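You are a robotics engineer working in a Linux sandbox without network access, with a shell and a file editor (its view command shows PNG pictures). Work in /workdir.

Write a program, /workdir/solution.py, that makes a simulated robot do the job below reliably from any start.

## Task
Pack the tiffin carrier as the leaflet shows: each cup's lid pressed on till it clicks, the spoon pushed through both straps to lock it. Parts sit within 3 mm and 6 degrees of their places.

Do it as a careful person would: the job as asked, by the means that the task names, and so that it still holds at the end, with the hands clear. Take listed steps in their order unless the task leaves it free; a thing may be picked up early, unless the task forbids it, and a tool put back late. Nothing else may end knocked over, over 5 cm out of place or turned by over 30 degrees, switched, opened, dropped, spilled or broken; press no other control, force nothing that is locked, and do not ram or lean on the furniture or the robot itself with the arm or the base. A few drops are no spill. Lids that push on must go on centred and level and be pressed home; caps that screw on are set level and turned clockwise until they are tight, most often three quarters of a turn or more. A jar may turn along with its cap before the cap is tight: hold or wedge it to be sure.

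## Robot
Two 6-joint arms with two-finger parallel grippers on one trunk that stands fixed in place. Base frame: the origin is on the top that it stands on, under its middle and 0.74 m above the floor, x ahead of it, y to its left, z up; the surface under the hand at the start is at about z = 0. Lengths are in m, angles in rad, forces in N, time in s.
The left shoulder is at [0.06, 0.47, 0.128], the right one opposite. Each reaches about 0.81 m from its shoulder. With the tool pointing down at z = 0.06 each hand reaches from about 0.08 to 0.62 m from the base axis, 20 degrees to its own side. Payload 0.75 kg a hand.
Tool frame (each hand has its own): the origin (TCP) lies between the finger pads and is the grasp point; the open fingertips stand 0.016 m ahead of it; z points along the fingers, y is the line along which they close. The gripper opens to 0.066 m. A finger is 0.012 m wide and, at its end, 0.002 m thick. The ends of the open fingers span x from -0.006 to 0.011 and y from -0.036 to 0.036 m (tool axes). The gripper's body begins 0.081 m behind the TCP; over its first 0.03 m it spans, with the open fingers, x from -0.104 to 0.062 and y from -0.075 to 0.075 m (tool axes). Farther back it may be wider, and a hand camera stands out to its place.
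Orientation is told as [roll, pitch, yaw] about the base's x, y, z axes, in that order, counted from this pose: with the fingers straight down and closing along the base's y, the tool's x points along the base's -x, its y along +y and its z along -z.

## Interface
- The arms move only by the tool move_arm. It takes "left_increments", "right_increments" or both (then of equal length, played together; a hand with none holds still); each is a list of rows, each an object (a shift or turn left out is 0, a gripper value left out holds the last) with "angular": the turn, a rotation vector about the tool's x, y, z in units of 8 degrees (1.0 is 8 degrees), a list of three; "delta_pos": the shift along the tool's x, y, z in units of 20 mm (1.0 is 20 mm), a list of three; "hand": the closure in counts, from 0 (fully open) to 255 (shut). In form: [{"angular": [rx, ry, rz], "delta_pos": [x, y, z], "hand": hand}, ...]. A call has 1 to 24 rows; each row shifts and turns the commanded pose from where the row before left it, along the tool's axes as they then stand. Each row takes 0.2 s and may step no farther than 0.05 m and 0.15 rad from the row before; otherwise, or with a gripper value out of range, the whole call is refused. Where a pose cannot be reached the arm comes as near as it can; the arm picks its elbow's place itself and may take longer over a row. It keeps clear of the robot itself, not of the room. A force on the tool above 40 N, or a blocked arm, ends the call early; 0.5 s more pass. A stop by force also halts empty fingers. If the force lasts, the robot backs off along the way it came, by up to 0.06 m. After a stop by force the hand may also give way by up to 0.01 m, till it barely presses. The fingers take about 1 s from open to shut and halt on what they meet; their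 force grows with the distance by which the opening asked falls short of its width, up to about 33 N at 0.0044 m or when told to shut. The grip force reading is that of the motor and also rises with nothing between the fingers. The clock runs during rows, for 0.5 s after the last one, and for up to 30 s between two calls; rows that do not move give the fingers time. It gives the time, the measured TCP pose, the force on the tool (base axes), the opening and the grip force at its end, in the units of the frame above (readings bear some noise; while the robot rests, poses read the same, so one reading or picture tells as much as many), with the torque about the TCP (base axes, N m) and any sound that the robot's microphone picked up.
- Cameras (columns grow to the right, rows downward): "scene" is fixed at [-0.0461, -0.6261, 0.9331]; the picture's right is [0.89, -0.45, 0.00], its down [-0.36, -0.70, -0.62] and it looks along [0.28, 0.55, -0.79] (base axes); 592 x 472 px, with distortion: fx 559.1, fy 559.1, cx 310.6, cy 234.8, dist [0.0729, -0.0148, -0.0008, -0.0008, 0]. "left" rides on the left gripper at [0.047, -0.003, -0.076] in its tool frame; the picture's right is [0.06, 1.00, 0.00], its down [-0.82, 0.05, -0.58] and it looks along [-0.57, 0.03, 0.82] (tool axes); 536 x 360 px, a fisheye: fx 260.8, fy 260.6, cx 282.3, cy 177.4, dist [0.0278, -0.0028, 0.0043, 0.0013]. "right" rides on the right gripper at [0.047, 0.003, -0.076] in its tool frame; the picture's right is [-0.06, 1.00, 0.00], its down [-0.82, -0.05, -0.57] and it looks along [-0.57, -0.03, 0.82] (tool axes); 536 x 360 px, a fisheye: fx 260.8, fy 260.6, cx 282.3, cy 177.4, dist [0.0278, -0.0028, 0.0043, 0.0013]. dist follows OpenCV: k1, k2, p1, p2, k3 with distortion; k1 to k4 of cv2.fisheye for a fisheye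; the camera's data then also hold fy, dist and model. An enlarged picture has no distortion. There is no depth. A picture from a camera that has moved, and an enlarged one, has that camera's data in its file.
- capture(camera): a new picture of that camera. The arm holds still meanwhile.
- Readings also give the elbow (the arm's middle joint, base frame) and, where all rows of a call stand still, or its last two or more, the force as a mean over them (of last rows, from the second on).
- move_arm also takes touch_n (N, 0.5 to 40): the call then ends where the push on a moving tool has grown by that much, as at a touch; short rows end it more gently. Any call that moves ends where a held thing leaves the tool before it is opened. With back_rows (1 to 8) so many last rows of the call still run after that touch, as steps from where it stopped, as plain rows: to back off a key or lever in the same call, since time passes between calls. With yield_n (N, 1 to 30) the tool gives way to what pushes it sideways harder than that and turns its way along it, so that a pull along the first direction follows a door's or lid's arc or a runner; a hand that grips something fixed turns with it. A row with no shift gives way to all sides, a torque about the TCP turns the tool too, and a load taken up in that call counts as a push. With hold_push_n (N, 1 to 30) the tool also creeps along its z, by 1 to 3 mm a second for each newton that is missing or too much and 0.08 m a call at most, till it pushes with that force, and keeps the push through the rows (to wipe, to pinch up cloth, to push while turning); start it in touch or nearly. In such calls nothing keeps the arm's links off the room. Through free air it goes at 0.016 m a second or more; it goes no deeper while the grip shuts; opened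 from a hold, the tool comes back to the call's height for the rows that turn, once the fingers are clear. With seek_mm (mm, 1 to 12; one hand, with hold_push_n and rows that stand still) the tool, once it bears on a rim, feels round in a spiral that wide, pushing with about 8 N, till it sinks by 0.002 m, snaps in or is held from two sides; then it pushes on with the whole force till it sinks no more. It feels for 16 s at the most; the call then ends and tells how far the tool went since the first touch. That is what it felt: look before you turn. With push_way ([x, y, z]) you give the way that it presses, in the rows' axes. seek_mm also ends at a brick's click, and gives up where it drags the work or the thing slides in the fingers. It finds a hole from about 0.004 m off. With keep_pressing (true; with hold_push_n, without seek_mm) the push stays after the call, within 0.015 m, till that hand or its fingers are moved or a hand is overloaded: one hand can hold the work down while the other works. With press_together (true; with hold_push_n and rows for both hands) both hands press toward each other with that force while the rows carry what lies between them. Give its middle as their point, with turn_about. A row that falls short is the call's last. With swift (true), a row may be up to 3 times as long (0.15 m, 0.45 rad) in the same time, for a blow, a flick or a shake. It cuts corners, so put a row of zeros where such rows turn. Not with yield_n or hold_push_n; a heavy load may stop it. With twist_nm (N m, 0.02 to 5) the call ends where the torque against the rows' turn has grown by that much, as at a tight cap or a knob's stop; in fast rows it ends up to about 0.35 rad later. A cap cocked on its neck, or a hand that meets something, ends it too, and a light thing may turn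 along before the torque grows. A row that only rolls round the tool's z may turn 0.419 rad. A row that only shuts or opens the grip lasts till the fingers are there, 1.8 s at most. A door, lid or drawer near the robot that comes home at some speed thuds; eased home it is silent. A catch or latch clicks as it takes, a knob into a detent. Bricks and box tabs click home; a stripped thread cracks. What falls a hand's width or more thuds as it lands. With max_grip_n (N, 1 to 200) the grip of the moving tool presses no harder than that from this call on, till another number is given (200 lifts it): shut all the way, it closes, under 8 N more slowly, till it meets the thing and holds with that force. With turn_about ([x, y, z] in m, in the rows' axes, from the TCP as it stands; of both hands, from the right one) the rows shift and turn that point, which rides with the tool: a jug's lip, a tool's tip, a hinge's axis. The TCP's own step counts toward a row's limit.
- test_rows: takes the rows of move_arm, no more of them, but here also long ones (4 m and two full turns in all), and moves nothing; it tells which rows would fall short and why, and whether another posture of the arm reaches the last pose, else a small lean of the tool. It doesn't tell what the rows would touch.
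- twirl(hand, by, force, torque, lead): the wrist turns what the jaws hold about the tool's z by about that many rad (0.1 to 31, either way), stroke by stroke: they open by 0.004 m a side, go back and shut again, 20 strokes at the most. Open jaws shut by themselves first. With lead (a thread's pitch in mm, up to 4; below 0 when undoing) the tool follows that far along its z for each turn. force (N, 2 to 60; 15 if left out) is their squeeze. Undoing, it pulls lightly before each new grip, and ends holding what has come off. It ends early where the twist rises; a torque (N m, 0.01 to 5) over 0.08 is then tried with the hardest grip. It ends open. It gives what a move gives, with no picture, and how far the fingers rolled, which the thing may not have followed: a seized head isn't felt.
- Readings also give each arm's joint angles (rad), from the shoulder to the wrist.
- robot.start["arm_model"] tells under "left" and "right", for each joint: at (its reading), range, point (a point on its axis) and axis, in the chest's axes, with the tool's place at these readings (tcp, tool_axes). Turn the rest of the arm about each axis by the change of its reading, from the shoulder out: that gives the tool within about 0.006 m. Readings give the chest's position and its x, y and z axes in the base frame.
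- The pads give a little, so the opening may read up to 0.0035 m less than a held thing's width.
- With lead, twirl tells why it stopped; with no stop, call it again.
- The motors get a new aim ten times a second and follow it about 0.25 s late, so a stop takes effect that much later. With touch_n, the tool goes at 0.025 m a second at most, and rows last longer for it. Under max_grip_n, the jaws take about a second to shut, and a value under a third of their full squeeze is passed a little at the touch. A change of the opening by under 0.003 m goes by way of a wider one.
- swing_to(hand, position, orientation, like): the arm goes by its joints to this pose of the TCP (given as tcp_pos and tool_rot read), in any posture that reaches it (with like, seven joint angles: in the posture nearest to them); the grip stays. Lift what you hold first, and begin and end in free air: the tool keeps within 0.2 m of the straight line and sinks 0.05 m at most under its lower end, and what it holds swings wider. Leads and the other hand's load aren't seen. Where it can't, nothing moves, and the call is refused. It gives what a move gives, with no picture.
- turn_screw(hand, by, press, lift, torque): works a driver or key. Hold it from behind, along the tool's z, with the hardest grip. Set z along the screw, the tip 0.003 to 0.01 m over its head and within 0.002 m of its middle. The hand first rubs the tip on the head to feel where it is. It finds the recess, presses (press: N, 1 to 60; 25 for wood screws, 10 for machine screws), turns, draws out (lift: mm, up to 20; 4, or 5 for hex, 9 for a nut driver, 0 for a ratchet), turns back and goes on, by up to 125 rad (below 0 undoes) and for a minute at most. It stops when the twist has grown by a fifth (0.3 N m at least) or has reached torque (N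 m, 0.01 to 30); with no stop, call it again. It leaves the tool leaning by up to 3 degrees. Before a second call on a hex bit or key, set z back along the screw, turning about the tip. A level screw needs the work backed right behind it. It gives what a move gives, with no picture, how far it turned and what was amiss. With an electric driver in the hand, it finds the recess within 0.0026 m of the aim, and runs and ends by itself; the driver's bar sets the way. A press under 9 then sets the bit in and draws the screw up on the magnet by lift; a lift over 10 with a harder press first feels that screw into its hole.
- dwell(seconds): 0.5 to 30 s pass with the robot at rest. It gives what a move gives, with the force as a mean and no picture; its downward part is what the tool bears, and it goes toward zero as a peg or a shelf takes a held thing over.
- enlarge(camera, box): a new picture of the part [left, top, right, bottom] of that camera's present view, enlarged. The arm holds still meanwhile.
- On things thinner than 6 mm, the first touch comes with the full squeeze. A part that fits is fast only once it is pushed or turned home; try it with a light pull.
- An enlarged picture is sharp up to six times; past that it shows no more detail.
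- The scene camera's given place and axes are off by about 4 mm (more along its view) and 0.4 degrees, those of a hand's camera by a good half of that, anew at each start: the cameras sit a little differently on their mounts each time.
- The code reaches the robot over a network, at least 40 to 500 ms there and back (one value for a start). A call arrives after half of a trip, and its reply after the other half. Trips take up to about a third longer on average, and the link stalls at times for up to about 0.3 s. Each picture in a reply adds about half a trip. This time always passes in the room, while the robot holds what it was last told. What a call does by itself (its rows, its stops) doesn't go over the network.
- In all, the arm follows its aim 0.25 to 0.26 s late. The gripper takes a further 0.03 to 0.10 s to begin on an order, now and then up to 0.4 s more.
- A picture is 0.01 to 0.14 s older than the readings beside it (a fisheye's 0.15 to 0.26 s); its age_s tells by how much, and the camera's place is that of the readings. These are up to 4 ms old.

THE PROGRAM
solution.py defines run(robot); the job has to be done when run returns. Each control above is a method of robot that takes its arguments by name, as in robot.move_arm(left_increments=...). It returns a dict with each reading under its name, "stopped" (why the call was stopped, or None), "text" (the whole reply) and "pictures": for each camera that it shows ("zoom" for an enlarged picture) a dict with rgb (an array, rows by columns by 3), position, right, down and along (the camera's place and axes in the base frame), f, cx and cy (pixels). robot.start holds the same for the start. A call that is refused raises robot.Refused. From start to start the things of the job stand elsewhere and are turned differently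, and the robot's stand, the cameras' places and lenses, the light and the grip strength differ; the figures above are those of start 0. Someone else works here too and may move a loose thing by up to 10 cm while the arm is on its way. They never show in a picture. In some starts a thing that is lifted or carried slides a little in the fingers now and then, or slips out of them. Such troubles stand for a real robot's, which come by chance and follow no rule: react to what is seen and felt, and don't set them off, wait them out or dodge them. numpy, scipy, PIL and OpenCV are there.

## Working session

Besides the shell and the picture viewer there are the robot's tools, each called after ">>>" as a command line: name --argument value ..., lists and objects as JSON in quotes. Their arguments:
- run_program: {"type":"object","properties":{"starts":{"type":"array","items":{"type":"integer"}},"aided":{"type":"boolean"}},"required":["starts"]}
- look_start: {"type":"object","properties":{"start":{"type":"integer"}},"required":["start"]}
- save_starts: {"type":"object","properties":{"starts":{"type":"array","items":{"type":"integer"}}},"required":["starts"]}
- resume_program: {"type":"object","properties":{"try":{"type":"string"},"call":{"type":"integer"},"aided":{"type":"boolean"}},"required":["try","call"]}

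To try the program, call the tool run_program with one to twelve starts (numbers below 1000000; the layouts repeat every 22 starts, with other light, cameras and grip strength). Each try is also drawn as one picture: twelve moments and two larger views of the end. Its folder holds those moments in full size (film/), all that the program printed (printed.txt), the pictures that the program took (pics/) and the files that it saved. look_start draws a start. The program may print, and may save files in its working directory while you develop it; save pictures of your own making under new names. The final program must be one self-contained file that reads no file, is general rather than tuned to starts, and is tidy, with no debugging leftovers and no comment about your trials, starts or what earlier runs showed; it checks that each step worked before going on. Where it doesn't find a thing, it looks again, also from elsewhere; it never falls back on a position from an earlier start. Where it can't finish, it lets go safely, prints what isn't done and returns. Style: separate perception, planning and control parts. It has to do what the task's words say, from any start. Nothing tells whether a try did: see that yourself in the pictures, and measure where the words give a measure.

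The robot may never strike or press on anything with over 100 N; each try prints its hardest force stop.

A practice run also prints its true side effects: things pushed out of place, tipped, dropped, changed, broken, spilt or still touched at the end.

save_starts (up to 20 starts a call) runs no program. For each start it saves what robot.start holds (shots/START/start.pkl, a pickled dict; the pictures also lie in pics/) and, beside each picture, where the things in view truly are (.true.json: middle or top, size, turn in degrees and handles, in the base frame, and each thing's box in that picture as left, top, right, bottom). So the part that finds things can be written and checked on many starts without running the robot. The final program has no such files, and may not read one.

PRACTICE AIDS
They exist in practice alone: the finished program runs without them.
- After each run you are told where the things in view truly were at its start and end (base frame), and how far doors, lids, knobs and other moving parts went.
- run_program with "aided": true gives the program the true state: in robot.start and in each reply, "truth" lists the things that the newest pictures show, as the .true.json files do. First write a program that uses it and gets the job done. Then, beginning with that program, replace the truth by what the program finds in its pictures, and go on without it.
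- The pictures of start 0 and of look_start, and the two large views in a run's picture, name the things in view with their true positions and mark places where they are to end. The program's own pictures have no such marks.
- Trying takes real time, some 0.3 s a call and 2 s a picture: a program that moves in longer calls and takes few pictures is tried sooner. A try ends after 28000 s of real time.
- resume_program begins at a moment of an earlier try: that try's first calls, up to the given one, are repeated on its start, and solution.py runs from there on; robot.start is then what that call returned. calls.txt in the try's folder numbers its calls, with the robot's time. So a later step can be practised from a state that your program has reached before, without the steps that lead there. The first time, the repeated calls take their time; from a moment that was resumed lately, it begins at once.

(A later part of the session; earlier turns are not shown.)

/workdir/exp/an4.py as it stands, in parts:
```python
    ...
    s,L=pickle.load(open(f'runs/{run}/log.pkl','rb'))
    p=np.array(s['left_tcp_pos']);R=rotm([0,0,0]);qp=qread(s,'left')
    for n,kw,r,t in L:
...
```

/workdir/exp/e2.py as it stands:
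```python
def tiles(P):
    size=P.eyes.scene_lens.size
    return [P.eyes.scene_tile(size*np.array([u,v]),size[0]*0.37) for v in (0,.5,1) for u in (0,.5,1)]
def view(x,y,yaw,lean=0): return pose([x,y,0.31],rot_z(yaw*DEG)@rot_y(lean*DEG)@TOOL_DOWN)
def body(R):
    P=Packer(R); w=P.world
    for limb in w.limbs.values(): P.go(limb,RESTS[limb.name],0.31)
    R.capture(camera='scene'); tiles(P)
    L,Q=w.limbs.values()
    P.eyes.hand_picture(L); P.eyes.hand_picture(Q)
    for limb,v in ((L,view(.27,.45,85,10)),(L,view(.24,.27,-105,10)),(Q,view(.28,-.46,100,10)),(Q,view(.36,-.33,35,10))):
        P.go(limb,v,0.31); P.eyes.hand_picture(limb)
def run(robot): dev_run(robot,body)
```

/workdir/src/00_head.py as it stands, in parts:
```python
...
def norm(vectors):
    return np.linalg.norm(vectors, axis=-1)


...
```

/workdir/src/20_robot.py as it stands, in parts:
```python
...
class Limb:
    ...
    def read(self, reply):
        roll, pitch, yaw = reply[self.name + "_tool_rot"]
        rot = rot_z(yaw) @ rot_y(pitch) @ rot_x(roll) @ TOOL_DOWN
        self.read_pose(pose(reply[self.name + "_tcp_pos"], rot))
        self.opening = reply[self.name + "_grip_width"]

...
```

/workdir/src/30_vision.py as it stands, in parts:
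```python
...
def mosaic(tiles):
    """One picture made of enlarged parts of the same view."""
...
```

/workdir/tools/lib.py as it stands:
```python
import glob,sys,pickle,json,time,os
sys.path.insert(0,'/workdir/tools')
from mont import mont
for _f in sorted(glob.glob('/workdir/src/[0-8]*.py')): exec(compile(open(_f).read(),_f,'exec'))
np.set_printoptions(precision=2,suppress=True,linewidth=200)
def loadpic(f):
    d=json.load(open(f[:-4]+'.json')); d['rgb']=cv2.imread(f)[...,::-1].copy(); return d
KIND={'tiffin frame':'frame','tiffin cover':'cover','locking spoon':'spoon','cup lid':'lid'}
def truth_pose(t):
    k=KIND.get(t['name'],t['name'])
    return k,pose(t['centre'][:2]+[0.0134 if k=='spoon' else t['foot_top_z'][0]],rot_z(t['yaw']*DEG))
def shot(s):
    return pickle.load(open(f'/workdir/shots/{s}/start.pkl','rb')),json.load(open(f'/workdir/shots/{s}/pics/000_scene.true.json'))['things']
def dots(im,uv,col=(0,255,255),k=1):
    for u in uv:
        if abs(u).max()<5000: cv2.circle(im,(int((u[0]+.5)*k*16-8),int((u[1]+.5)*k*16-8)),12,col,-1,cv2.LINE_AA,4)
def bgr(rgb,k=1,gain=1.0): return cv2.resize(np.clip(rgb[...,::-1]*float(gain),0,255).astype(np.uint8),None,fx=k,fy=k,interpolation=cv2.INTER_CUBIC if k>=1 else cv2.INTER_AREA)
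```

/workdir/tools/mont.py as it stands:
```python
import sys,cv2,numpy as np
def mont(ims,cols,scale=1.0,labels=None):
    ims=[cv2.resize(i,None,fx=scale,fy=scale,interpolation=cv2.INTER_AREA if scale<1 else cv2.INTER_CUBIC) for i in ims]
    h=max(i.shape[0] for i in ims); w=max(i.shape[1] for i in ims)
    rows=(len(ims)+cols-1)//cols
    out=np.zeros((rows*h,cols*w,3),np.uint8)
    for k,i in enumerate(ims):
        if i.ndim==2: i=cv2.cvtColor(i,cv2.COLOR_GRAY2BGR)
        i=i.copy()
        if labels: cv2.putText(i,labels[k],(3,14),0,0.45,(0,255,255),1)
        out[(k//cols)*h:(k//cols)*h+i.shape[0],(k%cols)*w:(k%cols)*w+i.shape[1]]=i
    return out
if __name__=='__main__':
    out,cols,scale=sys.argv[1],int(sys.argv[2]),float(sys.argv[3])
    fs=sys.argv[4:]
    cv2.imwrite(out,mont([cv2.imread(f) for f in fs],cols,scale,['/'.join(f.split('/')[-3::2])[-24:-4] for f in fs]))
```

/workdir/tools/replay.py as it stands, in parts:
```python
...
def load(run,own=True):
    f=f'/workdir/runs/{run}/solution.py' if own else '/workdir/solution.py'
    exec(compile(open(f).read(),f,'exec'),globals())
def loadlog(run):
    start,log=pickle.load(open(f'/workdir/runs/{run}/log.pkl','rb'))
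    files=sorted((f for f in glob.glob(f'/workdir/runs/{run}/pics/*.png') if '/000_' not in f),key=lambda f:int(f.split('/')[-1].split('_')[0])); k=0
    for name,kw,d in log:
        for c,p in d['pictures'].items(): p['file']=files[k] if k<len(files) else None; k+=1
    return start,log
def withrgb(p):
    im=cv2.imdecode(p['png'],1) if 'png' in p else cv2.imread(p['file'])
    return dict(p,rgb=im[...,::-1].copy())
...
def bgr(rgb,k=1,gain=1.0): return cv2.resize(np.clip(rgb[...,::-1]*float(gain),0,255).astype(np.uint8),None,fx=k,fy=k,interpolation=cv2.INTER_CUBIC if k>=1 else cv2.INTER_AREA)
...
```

>>> run_program --starts '[12,13,14,15,16,17,18,19,20,21]' --aided true

```text
start 12: the program ran to its end; ended at 46 s after 27 calls; force stops 0; side effects: none; picture: runs/012_start12/film.png
truly, at the start (base frame, m): tiffin frame middle [0.197, 0.304, 0.102], turned 10.0 degrees; rice tier middle [0.252, 0.537, 0.031], turned -86.0 degrees; empty tier middle [0.446, 0.546, 0.031], turned -88.0 degrees; pickle cup middle [0.24, 0.118, 0.016], turned -32.0 degrees; pickle cup middle [0.285, 0.014, 0.016], turned 52.0 degrees; pickle cup middle [0.502, 0.351, 0.016], turned 90.0 degrees; empty tier middle [0.544, 0.723, 0.031], turned 8.0 degrees; chutney cup middle [0.395, -0.002, 0.016], turned -98.0 degrees; chutney cup middle [0.417, 0.151, 0.016], turned 5.0 degrees; chutney cup middle [0.367, 0.386, 0.016], turned -91.0 degrees; tiffin cover middle [0.316, 0.795, 0.025], turned -111.0 degrees; locking spoon middle [0.513, 0.021, 0.013], turned -88.0 degrees; cup lid middle [0.088, 0.086, 0.01], turned -55.0 degrees; cup lid middle [0.464, 0.235, 0.01], turned 132.0 degrees; cup lid middle [0.337, 0.116, 0.01], turned 66.0 degrees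; cup lid middle [0.194, 0.011, 0.01], turned -115.0 degrees
truly, at the end (base frame, m): tiffin frame middle [0.197, 0.304, 0.102], turned 10.0 degrees; rice tier middle [0.252, 0.537, 0.031], turned -86.0 degrees; empty tier middle [0.446, 0.546, 0.031], turned -88.0 degrees; pickle cup middle [0.24, 0.118, 0.016], turned -32.0 degrees; pickle cup middle [0.285, 0.014, 0.016], turned 52.0 degrees; pickle cup middle [0.502, 0.351, 0.016], turned 90.0 degrees; empty tier middle [0.544, 0.723, 0.031], turned 8.0 degrees; chutney cup middle [0.395, -0.002, 0.016], turned -98.0 degrees; chutney cup middle [0.417, 0.151, 0.016], turned 5.0 degrees; chutney cup middle [0.367, 0.386, 0.016], turned -91.0 degrees; tiffin cover middle [0.316, 0.795, 0.025], turned -111.0 degrees; locking spoon middle [0.513, 0.021, 0.013], turned -88.0 degrees; cup lid middle [0.088, 0.086, 0.01], turned -55.0 degrees; cup lid middle [0.464, 0.235, 0.01], turned 132.0 degrees; cup lid middle [0.337, 0.116, 0.01], turned 66.0 degrees; cup lid middle [0.194, 0.011, 0.01], turned -115.0 degrees

start 13: the program ran to its end; ended at 42 s after 27 calls; force stops 0; side effects: none; picture: runs/012_start13/film.png
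truly, at the start (base frame, m): tiffin frame middle [0.358, 0.153, 0.102], turned -99.0 degrees; rice tier middle [0.235, 0.341, 0.031], turned 158.0 degrees; empty tier middle [0.16, 0.142, 0.031], turned 74.0 degrees; pickle cup middle [0.282, -0.005, 0.016], turned -79.0 degrees; pickle cup middle [0.129, -0.021, 0.016], turned 164.0 degrees; pickle cup middle [0.533, 0.04, 0.016], turned -122.0 degrees; empty tier middle [0.464, 0.356, 0.031], turned -18.0 degrees; chutney cup middle [0.225, -0.282, 0.016], turned -154.0 degrees; chutney cup middle [0.352, -0.099, 0.016], turned 80.0 degrees; chutney cup middle [0.422, 0.009, 0.016], turned 103.0 degrees; tiffin cover middle [0.284, 0.539, 0.025], turned 15.0 degrees; locking spoon middle [0.508, -0.156, 0.013], turned -88.0 degrees; cup lid middle [0.407, -0.298, 0.01], turned -103.0 degrees; cup lid middle [0.251, -0.086, 0.01], turned 73.0 degrees; cup lid middle [0.399, -0.193, 0.01], turned -104.0 degrees; cup lid middle [0.125, -0.224, 0.01], turned 37.0 degrees
truly, at the end (base frame, m): tiffin frame middle [0.358, 0.153, 0.102], turned -99.0 degrees; rice tier middle [0.235, 0.341, 0.031], turned 158.0 degrees; empty tier middle [0.16, 0.142, 0.031], turned 74.0 degrees; pickle cup middle [0.282, -0.005, 0.016], turned -79.0 degrees; pickle cup middle [0.129, -0.021, 0.016], turned 164.0 degrees; pickle cup middle [0.533, 0.04, 0.016], turned -122.0 degrees; empty tier middle [0.464, 0.356, 0.031], turned -18.0 degrees; chutney cup middle [0.225, -0.282, 0.016], turned -154.0 degrees; chutney cup middle [0.352, -0.099, 0.016], turned 80.0 degrees; chutney cup middle [0.422, 0.009, 0.016], turned 103.0 degrees; tiffin cover middle [0.284, 0.539, 0.025], turned 15.0 degrees; locking spoon middle [0.508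, -0.156, 0.013], turned -88.0 degrees; cup lid middle [0.407, -0.298, 0.01], turned -103.0 degrees; cup lid middle [0.251, -0.086, 0.01], turned 73.0 degrees; cup lid middle [0.399, -0.193, 0.01], turned -104.0 degrees; cup lid middle [0.125, -0.224, 0.01], turned 37.0 degrees

start 14: the program ran to its end; ended at 44 s after 27 calls; force stops 0; side effects: none; picture: runs/012_start14/film.png
truly, at the start (base frame, m): tiffin frame middle [0.374, 0.233, 0.102], turned -93.0 degrees; rice tier middle [0.177, 0.313, 0.031], turned 172.0 degrees; empty tier middle [0.412, 0.424, 0.031], turned -87.0 degrees; pickle cup middle [0.153, -0.002, 0.016], turned -128.0 degrees; pickle cup middle [0.41, 0.108, 0.016], turned -163.0 degrees; pickle cup middle [0.09, 0.151, 0.016], turned 51.0 degrees; empty tier middle [0.491, 0.688, 0.031], turned 29.0 degrees; chutney cup middle [0.239, 0.201, 0.016], turned 127.0 degrees; chutney cup middle [0.317, -0.003, 0.016], turned -91.0 degrees; chutney cup middle [0.278, 0.102, 0.016], turned 136.0 degrees; tiffin cover middle [0.204, 0.638, 0.025], turned 102.0 degrees; locking spoon middle [0.572, -0.052, 0.013], turned -57.0 degrees; cup lid middle [0.245, -0.084, 0.01], turned -90.0 degrees; cup lid middle [0.053, -0.09, 0.01], turned 15.0 degrees; cup lid middle [0.435, -0.024, 0.01], turned -26.0 degrees; cup lid middle [0.149, -0.154, 0.01], turned -60.0 degrees
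truly, at the end (base frame, m): tiffin frame middle [0.374, 0.233, 0.102], turned -93.0 degrees; rice tier middle [0.177, 0.313, 0.031], turned 172.0 degrees; empty tier middle [0.412, 0.424, 0.031], turned -87.0 degrees; pickle cup middle [0.153, -0.002, 0.016], turned -128.0 degrees; pickle cup middle [0.41, 0.108, 0.016], turned -163.0 degrees; pickle cup middle [0.09, 0.151, 0.016], turned 51.0 degrees; empty tier middle [0.491, 0.688, 0.031], turned 29.0 degrees; chutney cup middle [0.239, 0.201, 0.016], turned 127.0 degrees; chutney cup middle [0.317, -0.003, 0.016], turned -91.0 degrees; chutney cup middle [0.278, 0.102, 0.016], turned 136.0 degrees; tiffin cover middle [0.204, 0.638, 0.025], turned 102.0 degrees; locking spoon middle [0.572, -0.052, 0.013], turned -57.0 degrees; cup lid middle [0.245, -0.084, 0.01], turned -90.0 degrees; cup lid middle [0.053, -0.09, 0.01], turned 15.0 degrees; cup lid middle [0.435, -0.024, 0.01], turned -26.0 degrees; cup lid middle [0.149, -0.154, 0.01], turned -60.0 degrees

start 15: the program ran to its end; ended at 42 s after 27 calls; force stops 0; side effects: none; picture: runs/012_start15/film.png
truly, at the start (base frame, m): tiffin frame middle [0.36, 0.237, 0.102], turned -81.0 degrees; rice tier middle [0.246, 0.468, 0.031], turned -19.0 degrees; empty tier middle [0.455, 0.462, 0.031], turned -89.0 degrees; pickle cup middle [0.259, -0.072, 0.016], turned 106.0 degrees; pickle cup middle [0.502, 0.248, 0.016], turned -128.0 degrees; pickle cup middle [0.195, 0.153, 0.016], turned 55.0 degrees; empty tier middle [0.482, 0.656, 0.031], turned 175.0 degrees; chutney cup middle [0.149, 0.246, 0.016], turned 130.0 degrees; chutney cup middle [0.163, -0.027, 0.016], turned 8.0 degrees; chutney cup middle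 [0.143, 0.061, 0.016], turned -177.0 degrees; tiffin cover middle [0.275, 0.662, 0.025], turned 88.0 degrees; locking spoon middle [0.513, -0.074, 0.013], turned -90.0 degrees; cup lid middle [0.307, 0.092, 0.01], turned -105.0 degrees; cup lid middle [0.413, -0.023, 0.01], turned 84.0 degrees; cup lid middle [0.625, -0.029, 0.01], turned -76.0 degrees; cup lid middle [0.531, 0.126, 0.01], turned 95.0 degrees
truly, at the end (base frame, m): tiffin frame middle [0.36, 0.237, 0.102], turned -81.0 degrees; rice tier middle [0.246, 0.468, 0.031], turned -19.0 degrees; empty tier middle [0.455, 0.462, 0.031], turned -89.0 degrees; pickle cup middle [0.259, -0.072, 0.016], turned 106.0 degrees; pickle cup middle [0.502, 0.248, 0.016], turned -128.0 degrees; pickle cup middle [0.195, 0.153, 0.016], turned 55.0 degrees; empty tier middle [0.482, 0.656, 0.031], turned 175.0 degrees; chutney cup middle [0.149, 0.246, 0.016], turned 130.0 degrees; chutney cup middle [0.163, -0.027, 0.016], turned 8.0 degrees; chutney cup middle [0.143, 0.061, 0.016], turned -177.0 degrees; tiffin cover middle [0.275, 0.662, 0.025], turned 88.0 degrees; locking spoon middle [0.513, -0.074, 0.013], turned -90.0 degrees; cup lid middle [0.307, 0.092, 0.01], turned -105.0 degrees; cup lid middle [0.413, -0.023, 0.01], turned 84.0 degrees; cup lid middle [0.625, -0.029, 0.01], turned -76.0 degrees; cup lid middle [0.531, 0.126, 0.01], turned 95.0 degrees

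start 16: the program ran to its end; ended at 49 s after 27 calls; force stops 0; side effects: none; picture: runs/012_start16/film.png
truly, at the start (base frame, m): tiffin frame middle [0.469, 0.291, 0.102], turned 113.0 degrees; rice tier middle [0.244, 0.402, 0.031], turned 87.0 degrees; empty tier middle [0.485, 0.472, 0.031], turned -90.0 degrees; pickle cup middle [0.416, -0.081, 0.016], turned -148.0 degrees; pickle cup middle [0.187, 0.133, 0.016], turned 86.0 degrees; pickle cup middle [0.417, 0.101, 0.016], turned -89.0 degrees; empty tier middle [0.469, 0.708, 0.031], turned -84.0 degrees; chutney cup middle [0.189, 0.042, 0.016], turned -84.0 degrees; chutney cup middle [0.31, 0.029, 0.016], turned -113.0 degrees; chutney cup middle [0.205, 0.276, 0.016], turned 6.0 degrees; tiffin cover middle [0.194, 0.634, 0.025], turned 156.0 degrees; locking spoon middle [0.487, -0.013, 0.013], turned -91.0 degrees; cup lid middle [0.302, -0.084, 0.01], turned -4.0 degrees; cup lid middle [0.105, 0.074, 0.01], turned 110.0 degrees; cup lid middle [0.305, 0.282, 0.01], turned -28.0 degrees; cup lid middle [0.195, -0.135, 0.01], turned 68.0 degrees
truly, at the end (base frame, m): tiffin frame middle [0.469, 0.291, 0.102], turned 113.0 degrees; rice tier middle [0.244, 0.402, 0.031], turned 87.0 degrees; empty tier middle [0.485, 0.472, 0.031], turned -90.0 degrees; pickle cup middle [0.416, -0.081, 0.016], turned -148.0 degrees; pickle cup middle [0.187, 0.133, 0.016], turned 86.0 degrees; pickle cup middle [0.417, 0.101, 0.016], turned -89.0 degrees; empty tier middle [0.469, 0.708, 0.031], turned -84.0 degrees; chutney cup middle [0.189, 0.042, 0.016], turned -84.0 degrees; chutney cup middle [0.31, 0.029, 0.016], turned -113.0 degrees; chutney cup middle [0.205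, 0.276, 0.016], turned 6.0 degrees; tiffin cover middle [0.194, 0.634, 0.025], turned 156.0 degrees; locking spoon middle [0.487, -0.013, 0.013], turned -91.0 degrees; cup lid middle [0.302, -0.084, 0.01], turned -4.0 degrees; cup lid middle [0.105, 0.074, 0.01], turned 110.0 degrees; cup lid middle [0.305, 0.282, 0.01], turned -28.0 degrees; cup lid middle [0.195, -0.135, 0.01], turned 68.0 degrees

start 17: the program ran to its end; ended at 45 s after 27 calls; force stops 0; side effects: none; picture: runs/012_start17/film.png
truly, at the start (base frame, m): tiffin frame middle [0.389, 0.076, 0.102], turned -86.0 degrees; rice tier middle [0.161, 0.136, 0.031], turned -86.0 degrees; empty tier middle [0.44, 0.247, 0.031], turned -178.0 degrees; pickle cup middle [0.139, -0.083, 0.016], turned -164.0 degrees; pickle cup middle [0.123, -0.217, 0.016], turned -56.0 degrees; pickle cup middle [0.437, -0.061, 0.016], turned -97.0 degrees; empty tier middle [0.43, 0.453, 0.031], turned -143.0 degrees; chutney cup middle [0.201, 0.004, 0.016], turned 154.0 degrees; chutney cup middle [0.228, -0.113, 0.016], turned -130.0 degrees; chutney cup middle [0.588, -0.24, 0.016], turned 167.0 degrees; tiffin cover middle [0.148, 0.324, 0.025], turned 2.0 degrees; locking spoon middle [0.491, -0.267, 0.013], turned -89.0 degrees; cup lid middle [0.325, -0.106, 0.01], turned -15.0 degrees; cup lid middle [0.276, -0.211, 0.01], turned -67.0 degrees; cup lid middle [0.404, -0.207, 0.01], turned 29.0 degrees; cup lid middle [0.126, -0.347, 0.01], turned 40.0 degrees
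truly, at the end (base frame, m): tiffin frame middle [0.389, 0.076, 0.102], turned -86.0 degrees; rice tier middle [0.161, 0.136, 0.031], turned -86.0 degrees; empty tier middle [0.44, 0.247, 0.031], turned -178.0 degrees; pickle cup middle [0.139, -0.083, 0.016], turned -164.0 degrees; pickle cup middle [0.123, -0.217, 0.016], turned -56.0 degrees; pickle cup middle [0.437, -0.061, 0.016], turned -97.0 degrees; empty tier middle [0.43, 0.453, 0.031], turned -143.0 degrees; chutney cup middle [0.201, 0.004, 0.016], turned 154.0 degrees; chutney cup middle [0.228, -0.113, 0.016], turned -130.0 degrees; chutney cup middle [0.588, -0.24, 0.016], turned 167.0 degrees; tiffin cover middle [0.148, 0.324, 0.025], turned 2.0 degrees; locking spoon middle [0.491, -0.267, 0.013], turned -89.0 degrees; cup lid middle [0.325, -0.106, 0.01], turned -15.0 degrees; cup lid middle [0.276, -0.211, 0.01], turned -67.0 degrees; cup lid middle [0.404, -0.207, 0.01], turned 29.0 degrees; cup lid middle [0.126, -0.347, 0.01], turned 40.0 degrees

start 18: the program ran to its end; ended at 44 s after 27 calls; force stops 0; side effects: none; picture: runs/012_start18/film.png
truly, at the start (base frame, m): tiffin frame middle [0.351, 0.134, 0.102], turned -86.0 degrees; rice tier middle [0.171, 0.251, 0.031], turned 0.0 degrees; empty tier middle [0.43, 0.321, 0.031], turned -87.0 degrees; pickle cup middle [0.298, -0.1, 0.016], turned 115.0 degrees; pickle cup middle [0.064, -0.152, 0.016], turned 68.0 degrees; pickle cup middle [0.393, 0.015, 0.016], turned -175.0 degrees; empty tier middle [0.542, 0.544, 0.031], turned -153.0 degrees; chutney cup middle [0.19, -0.22, 0.016], turned -108.0 degrees; chutney cup middle [0.201, 0.123, 0.016], turned -133.0 degrees; chutney cup middle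 [0.496, -0.011, 0.016], turned 96.0 degrees; tiffin cover middle [0.224, 0.493, 0.025], turned -13.0 degrees; locking spoon middle [0.523, -0.179, 0.013], turned -89.0 degrees; cup lid middle [0.333, -0.205, 0.01], turned -99.0 degrees; cup lid middle [0.644, -0.114, 0.01], turned 137.0 degrees; cup lid middle [0.447, -0.09, 0.01], turned -91.0 degrees; cup lid middle [0.207, -0.03, 0.01], turned 62.0 degrees
truly, at the end (base frame, m): tiffin frame middle [0.351, 0.134, 0.102], turned -86.0 degrees; rice tier middle [0.171, 0.251, 0.031], turned 0.0 degrees; empty tier middle [0.43, 0.321, 0.031], turned -87.0 degrees; pickle cup middle [0.298, -0.1, 0.016], turned 115.0 degrees; pickle cup middle [0.064, -0.152, 0.016], turned 68.0 degrees; pickle cup middle [0.393, 0.015, 0.016], turned -175.0 degrees; empty tier middle [0.542, 0.544, 0.031], turned -153.0 degrees; chutney cup middle [0.19, -0.22, 0.016], turned -108.0 degrees; chutney cup middle [0.201, 0.123, 0.016], turned -133.0 degrees; chutney cup middle [0.496, -0.011, 0.016], turned 96.0 degrees; tiffin cover middle [0.224, 0.493, 0.025], turned -13.0 degrees; locking spoon middle [0.523, -0.179, 0.013], turned -89.0 degrees; cup lid middle [0.333, -0.205, 0.01], turned -99.0 degrees; cup lid middle [0.644, -0.114, 0.01], turned 137.0 degrees; cup lid middle [0.447, -0.09, 0.01], turned -91.0 degrees; cup lid middle [0.207, -0.03, 0.01], turned 62.0 degrees

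start 19: the program ran to its end; ended at 47 s after 27 calls; force stops 0; side effects: none; picture: runs/012_start19/film.png
truly, at the start (base frame, m): tiffin frame middle [0.368, 0.138, 0.102], turned 63.0 degrees; rice tier middle [0.171, 0.267, 0.031], turned 5.0 degrees; empty tier middle [0.39, 0.397, 0.031], turned -5.0 degrees; pickle cup middle [0.186, 0.037, 0.016], turned 167.0 degrees; pickle cup middle [0.521, 0.062, 0.016], turned -160.0 degrees; pickle cup middle [0.175, 0.129, 0.016], turned 45.0 degrees; empty tier middle [0.514, 0.605, 0.031], turned -57.0 degrees; chutney cup middle [0.249, -0.096, 0.016], turned -90.0 degrees; chutney cup middle [0.145, -0.072, 0.016], turned -11.0 degrees; chutney cup middle [0.442, -0.031, 0.016], turned 141.0 degrees; tiffin cover middle [0.283, 0.572, 0.025], turned -18.0 degrees; locking spoon middle [0.613, -0.112, 0.013], turned -62.0 degrees; cup lid middle [0.348, -0.11, 0.01], turned 64.0 degrees; cup lid middle [0.431, -0.132, 0.01], turned 87.0 degrees; cup lid middle [0.199, -0.191, 0.01], turned 143.0 degrees; cup lid middle [0.08, -0.205, 0.01], turned -90.0 degrees
truly, at the end (base frame, m): tiffin frame middle [0.368, 0.138, 0.102], turned 63.0 degrees; rice tier middle [0.171, 0.267, 0.031], turned 5.0 degrees; empty tier middle [0.39, 0.397, 0.031], turned -5.0 degrees; pickle cup middle [0.186, 0.037, 0.016], turned 167.0 degrees; pickle cup middle [0.521, 0.062, 0.016], turned -160.0 degrees; pickle cup middle [0.175, 0.129, 0.016], turned 45.0 degrees; empty tier middle [0.514, 0.605, 0.031], turned -57.0 degrees; chutney cup middle [0.249, -0.096, 0.016], turned -90.0 degrees; chutney cup middle [0.145, -0.072, 0.016], turned -11.0 degrees; chutney cup middle [0.442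, -0.031, 0.016], turned 141.0 degrees; tiffin cover middle [0.283, 0.572, 0.025], turned -18.0 degrees; locking spoon middle [0.613, -0.112, 0.013], turned -62.0 degrees; cup lid middle [0.348, -0.11, 0.01], turned 64.0 degrees; cup lid middle [0.431, -0.132, 0.01], turned 87.0 degrees; cup lid middle [0.199, -0.191, 0.01], turned 143.0 degrees; cup lid middle [0.08, -0.205, 0.01], turned -90.0 degrees

start 20: the program ran to its end; ended at 48 s after 27 calls; force stops 0; side effects: none; picture: runs/012_start20/film.png
truly, at the start (base frame, m): tiffin frame middle [0.28, 0.153, 0.102], turned 3.0 degrees; rice tier middle [0.094, 0.282, 0.031], turned 165.0 degrees; empty tier middle [0.472, 0.217, 0.031], turned 11.0 degrees; pickle cup middle [0.234, 0.015, 0.016], turned 13.0 degrees; pickle cup middle [0.32, -0.03, 0.016], turned -103.0 degrees; pickle cup middle [0.143, 0.068, 0.016], turned 23.0 degrees; empty tier middle [0.492, 0.488, 0.031], turned -36.0 degrees; chutney cup middle [0.425, 0.007, 0.016], turned 87.0 degrees; chutney cup middle [0.385, -0.262, 0.016], turned 4.0 degrees; chutney cup middle [0.545, 0.026, 0.016], turned 80.0 degrees; tiffin cover middle [0.287, 0.476, 0.025], turned 70.0 degrees; locking spoon middle [0.502, -0.178, 0.013], turned -85.0 degrees; cup lid middle [0.654, -0.122, 0.01], turned -165.0 degrees; cup lid middle [0.313, -0.108, 0.01], turned -90.0 degrees; cup lid middle [0.399, -0.172, 0.01], turned 63.0 degrees; cup lid middle [0.191, -0.116, 0.01], turned 56.0 degrees
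truly, at the end (base frame, m): tiffin frame middle [0.28, 0.153, 0.102], turned 3.0 degrees; rice tier middle [0.094, 0.282, 0.031], turned 165.0 degrees; empty tier middle [0.472, 0.217, 0.031], turned 11.0 degrees; pickle cup middle [0.234, 0.015, 0.016], turned 13.0 degrees; pickle cup middle [0.32, -0.03, 0.016], turned -103.0 degrees; pickle cup middle [0.143, 0.068, 0.016], turned 23.0 degrees; empty tier middle [0.492, 0.488, 0.031], turned -36.0 degrees; chutney cup middle [0.425, 0.007, 0.016], turned 87.0 degrees; chutney cup middle [0.385, -0.262, 0.016], turned 4.0 degrees; chutney cup middle [0.545, 0.026, 0.016], turned 80.0 degrees; tiffin cover middle [0.287, 0.476, 0.025], turned 70.0 degrees; locking spoon middle [0.502, -0.178, 0.013], turned -85.0 degrees; cup lid middle [0.654, -0.122, 0.01], turned -165.0 degrees; cup lid middle [0.313, -0.108, 0.01], turned -90.0 degrees; cup lid middle [0.399, -0.172, 0.01], turned 63.0 degrees; cup lid middle [0.191, -0.116, 0.01], turned 56.0 degrees

start 21: the program ran to its end; ended at 43 s after 27 calls; force stops 0; side effects: none; picture: runs/012_start21/film.png
truly, at the start (base frame, m): tiffin frame middle [0.18, 0.315, 0.102], turned -177.0 degrees; rice tier middle [0.327, 0.548, 0.031], turned -108.0 degrees; empty tier middle [0.501, 0.441, 0.031], turned 94.0 degrees; pickle cup middle [0.341, 0.362, 0.016], turned 162.0 degrees; pickle cup middle [0.41, 0.107, 0.016], turned -135.0 degrees; pickle cup middle [0.33, 0.231, 0.016], turned -167.0 degrees; empty tier middle [0.569, 0.705, 0.031], turned 119.0 degrees; chutney cup middle [0.418, 0.017, 0.016], turned -3.0 degrees; chutney cup middle [0.212, 0.136, 0.016], turned 177.0 degrees; chutney cup middle [0.424,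 0.258, 0.016], turned -145.0 degrees; tiffin cover middle [0.365, 0.779, 0.025], turned 28.0 degrees; locking spoon middle [0.5, 0.048, 0.013], turned -90.0 degrees; cup lid middle [0.119, 0.057, 0.01], turned -178.0 degrees; cup lid middle [0.286, 0.044, 0.01], turned -125.0 degrees; cup lid middle [0.547, 0.232, 0.01], turned 157.0 degrees; cup lid middle [0.415, -0.079, 0.01], turned -160.0 degrees
truly, at the end (base frame, m): tiffin frame middle [0.18, 0.315, 0.102], turned -177.0 degrees; rice tier middle [0.327, 0.548, 0.031], turned -108.0 degrees; empty tier middle [0.501, 0.441, 0.031], turned 94.0 degrees; pickle cup middle [0.341, 0.362, 0.016], turned 162.0 degrees; pickle cup middle [0.41, 0.107, 0.016], turned -135.0 degrees; pickle cup middle [0.33, 0.231, 0.016], turned -167.0 degrees; empty tier middle [0.569, 0.705, 0.031], turned 119.0 degrees; chutney cup middle [0.418, 0.017, 0.016], turned -3.0 degrees; chutney cup middle [0.212, 0.136, 0.016], turned 177.0 degrees; chutney cup middle [0.424, 0.258, 0.016], turned -145.0 degrees; tiffin cover middle [0.365, 0.779, 0.025], turned 28.0 degrees; locking spoon middle [0.5, 0.048, 0.013], turned -90.0 degrees; cup lid middle [0.119, 0.057, 0.01], turned -178.0 degrees; cup lid middle [0.286, 0.044, 0.01], turned -125.0 degrees; cup lid middle [0.547, 0.232, 0.01], turned 157.0 degrees; cup lid middle [0.415, -0.079, 0.01], turned -160.0 degrees
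```

```bash
cd /workdir && cat > tools/surveys.py <<'E'
# cache of the survey pictures: SV(s) -> dict(start, truth, mosaic, rest(reply), views=[(reply, name, picture)])
exec(open('/workdir/tools/lib.py').read())
exec(open('/workdir/tools/replay.py').read())
LAY=[0,1,2,3,26]+list(range(5,22))
def SV(s):
    f=f'/tmp/sv{s}.pkl'
    if os.path.exists(f): return pickle.load(open(f,'rb'))
    run=glob.glob(f'/workdir/runs/01[12]_start{s}')[0].split('/')[-1]
    start,log=loadlog(run); out=dict(start=start,views=[]); tiles=[]; last=start; truth=[]
    for name,kw,d in log:
        if 'left_tcp_pos' in d: last={k:v for k,v in d.items() if k!='pictures'}
        if name=='enlarge': tiles.append(withrgb(d['pictures']['zoom'])); out['rest']=last
        if name=='capture' and kw['camera']!='scene': out['views'].append((last,kw['camera'],withrgb(d['pictures'][kw['camera']])))
        for t in d.get('truth') or []:
            if not any(t['name']==u['name'] and norm(np.subtract(t['centre'],u['centre']))<0.01 for u in truth): truth.append(t)
    out['mosaic']=mosaic(tiles); out['truth']=truth
    pickle.dump(out,open(f,'wb')); return out
E
python3 - <<'E'
exec(open('/workdir/tools/surveys.py').read())
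ims=[]
for s in LAY:
    d=SV(s); print(s,len(d['truth']),d['mosaic']['rgb'].shape,set(t['name'] for t in d['truth'])-{'tiffin frame','tiffin cover','locking spoon','cup lid','rice tier','empty tier','pickle cup','chutney cup'},end='; ')
    ims.append(cv2.resize(bgr(d['mosaic']['rgb']),(480,384),interpolation=cv2.INTER_AREA))
cv2.imwrite('/workdir/v/a.png',mont(ims[:12],4,1,[str(s) for s in LAY[:12]]))
cv2.imwrite('/workdir/v/b.png',mont(ims[12:],4,1,[str(s) for s in LAY[12:]]))
E
```

```text
0 16 (1268, 1573, 3) set(); 1 16 (1267, 1564, 3) set(); 2 16 (1269, 1573, 3) set(); 3 16 (1270, 1574, 3) set(); 26 16 (1265, 1564, 3) set(); 5 16 (1269, 1573, 3) set(); 6 16 (1267, 1565, 3) set(); 7 16 (1269, 1573, 3) set(); 8 16 (1270, 1574, 3) set(); 9 16 (1267, 1571, 3) set(); 10 16 (1268, 1573, 3) set(); 11 16 (1267, 1572, 3) set(); 12 16 (1265, 1564, 3) set(); 13 16 (1269, 1573, 3) set(); 14 16 (1270, 1574, 3) set(); 15 16 (1268, 1573, 3) set(); 16 16 (1270, 1574, 3) set(); 17 16 (1267, 1571, 3) set(); 18 16 (1268, 1572, 3) set(); 19 16 (1268, 1572, 3) set(); 20 16 (1268, 1572, 3) set(); 21 16 (1270, 1574, 3) set(); 
```

View /workdir/v/a.png

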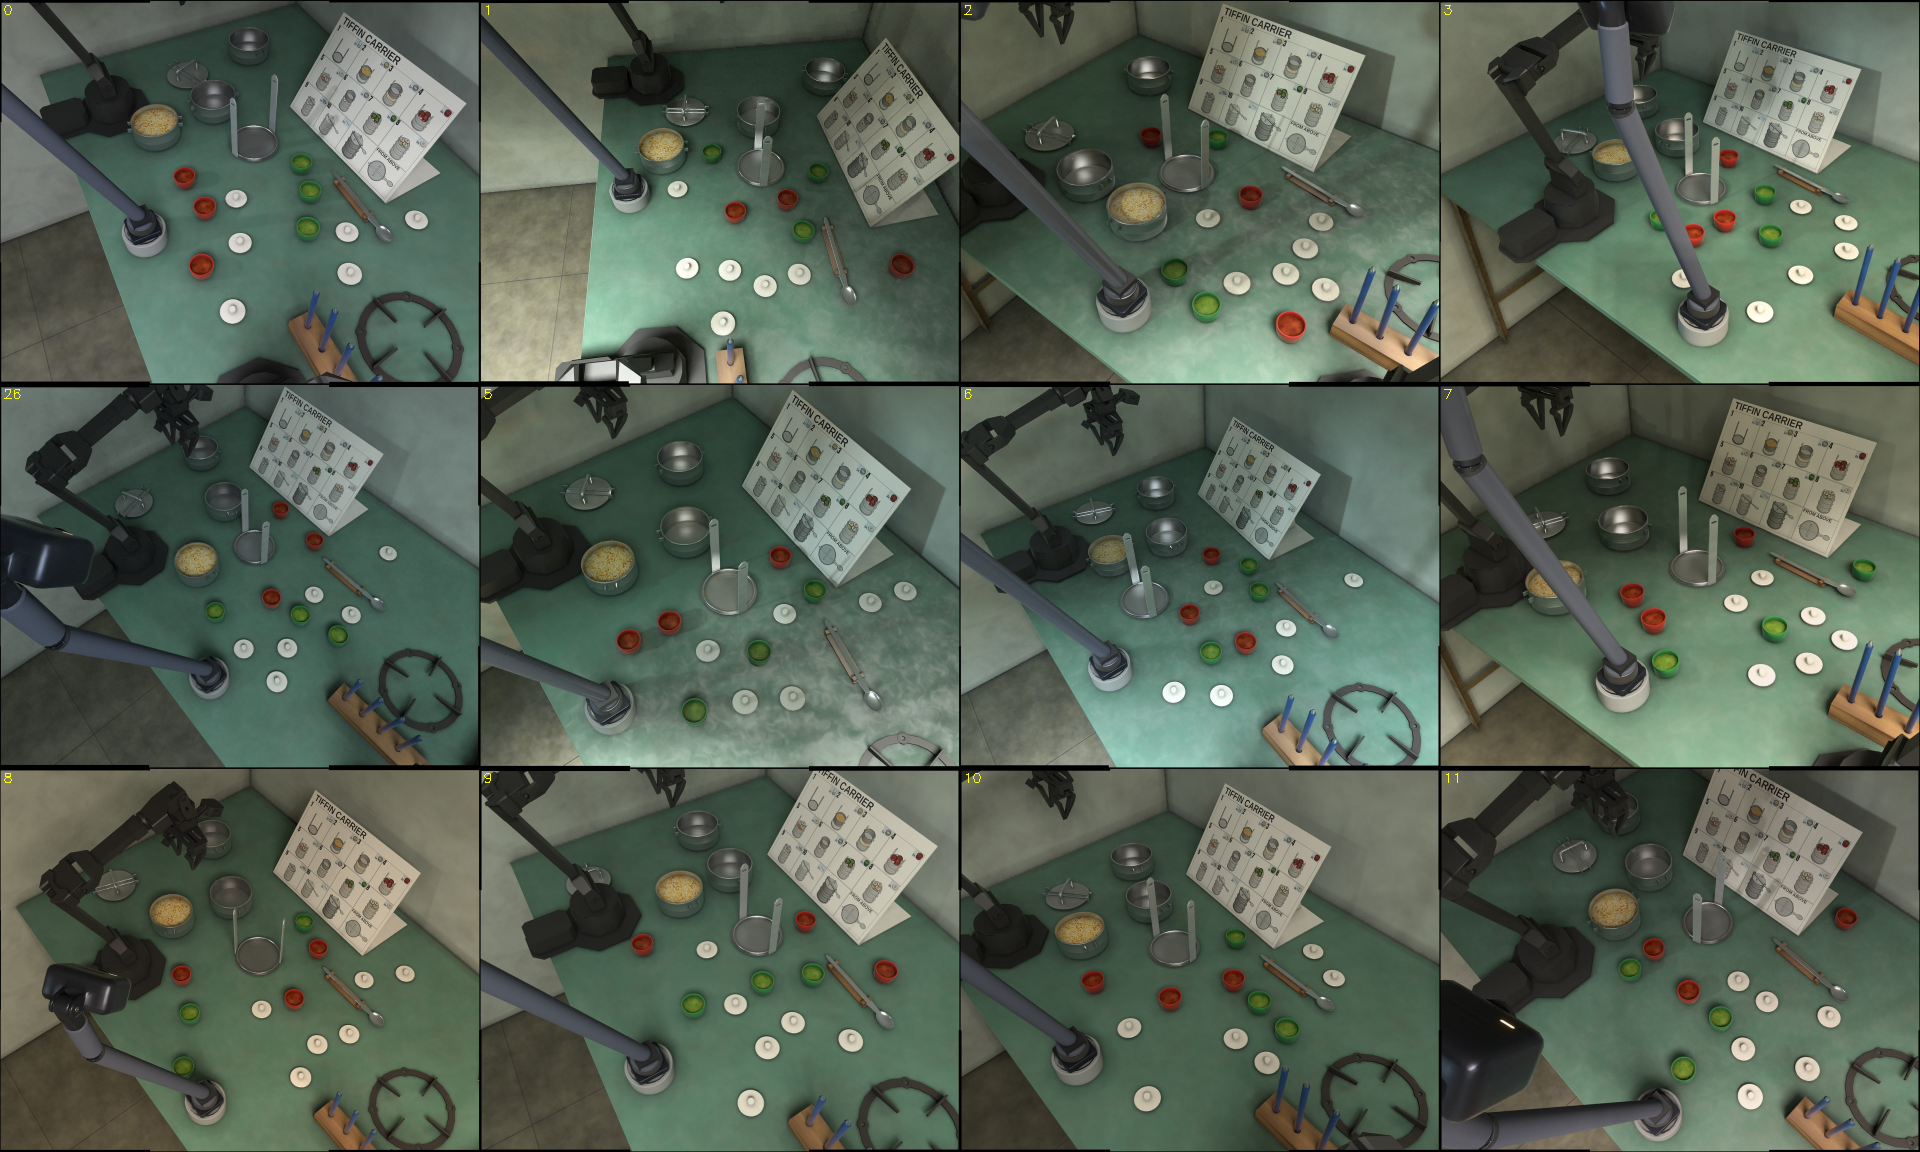

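View /workdir/v/b.png

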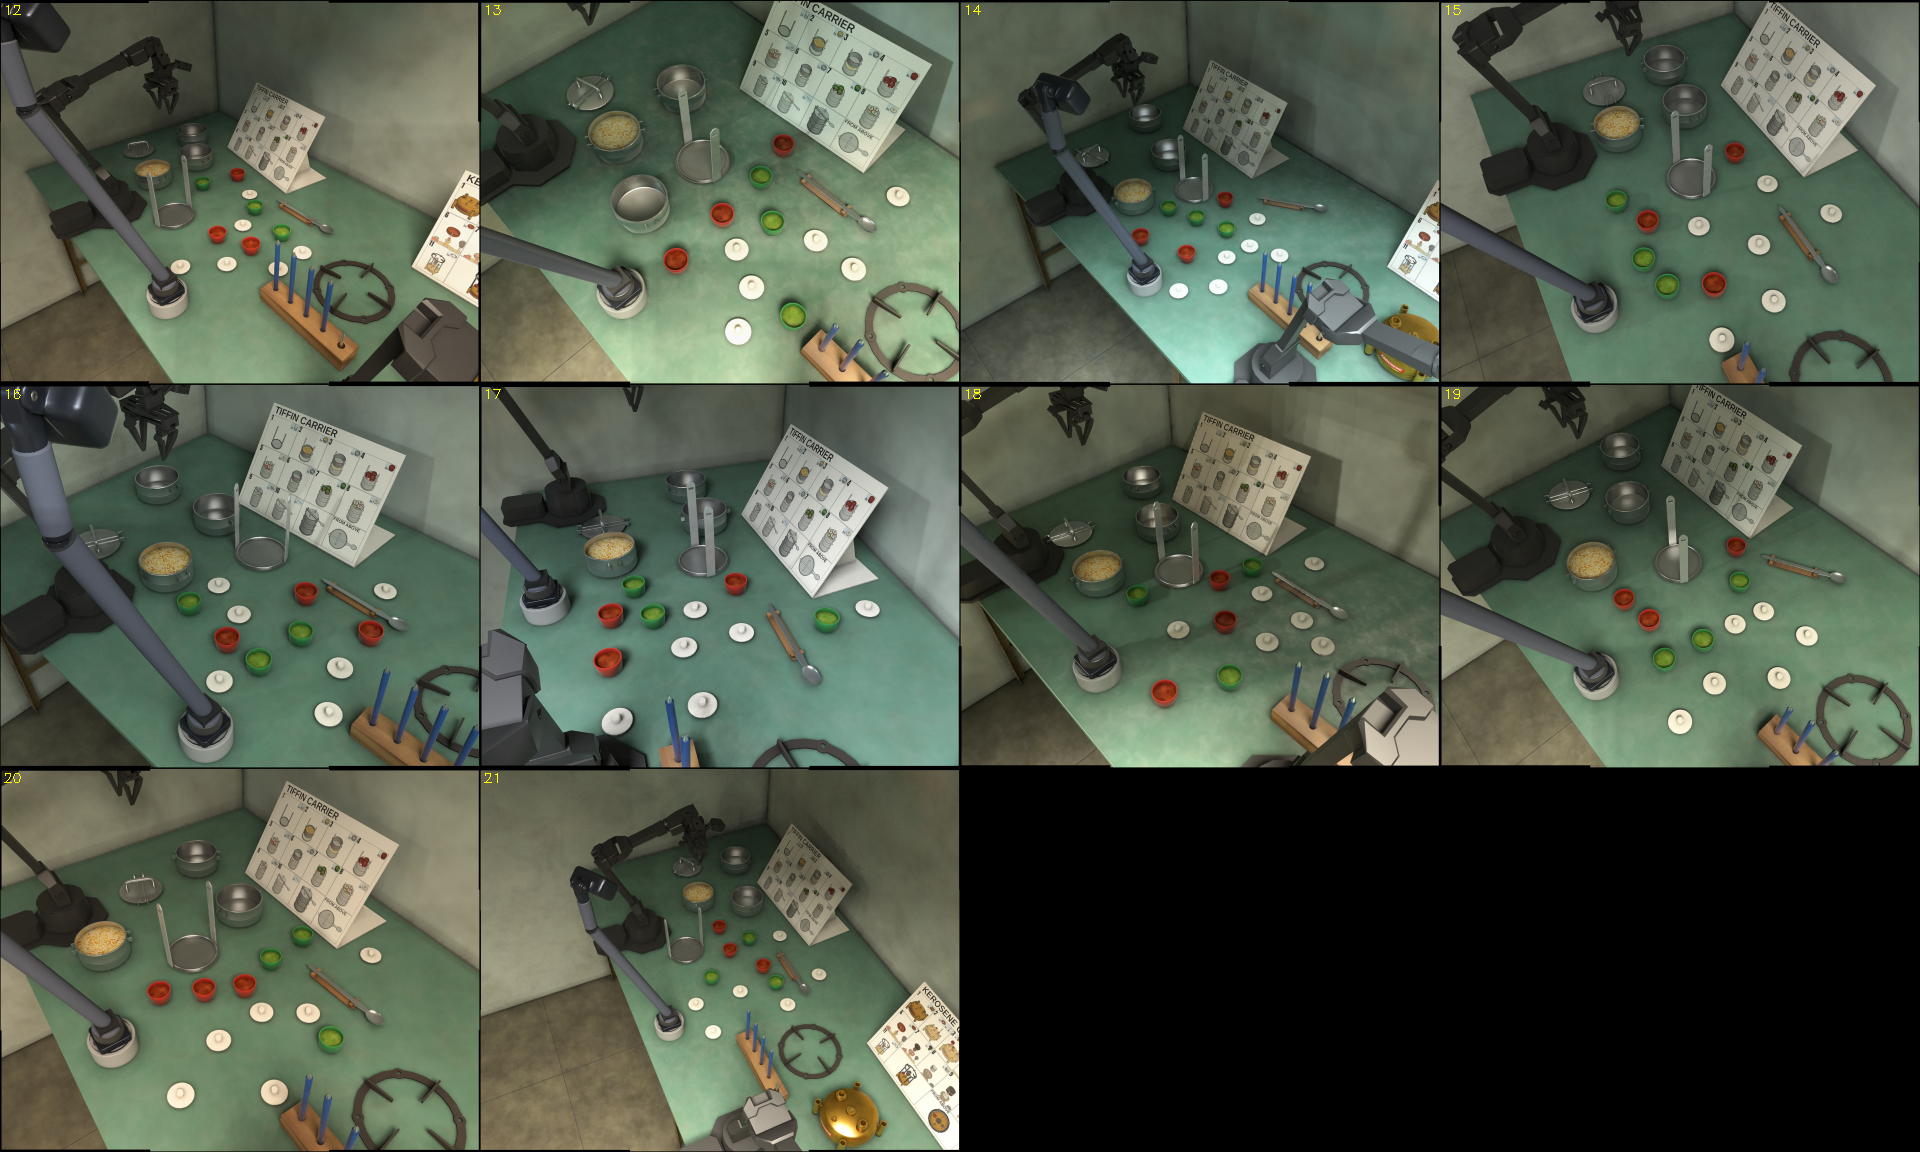

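```bash
cd /workdir && python3 - <<'E'
exec(open('/workdir/tools/surveys.py').read())
ims=[];lab=[]
for s in (1,3,5):
    d=SV(s)
    for k in (0,2,3,4): ims.append(bgr(d['views'][k][2]['rgb'],0.85)); lab.append(f'{s} v{k}')
cv2.imwrite('/workdir/v/a.png',mont(ims,4,1,lab))
E
```

```text
(no output)
```

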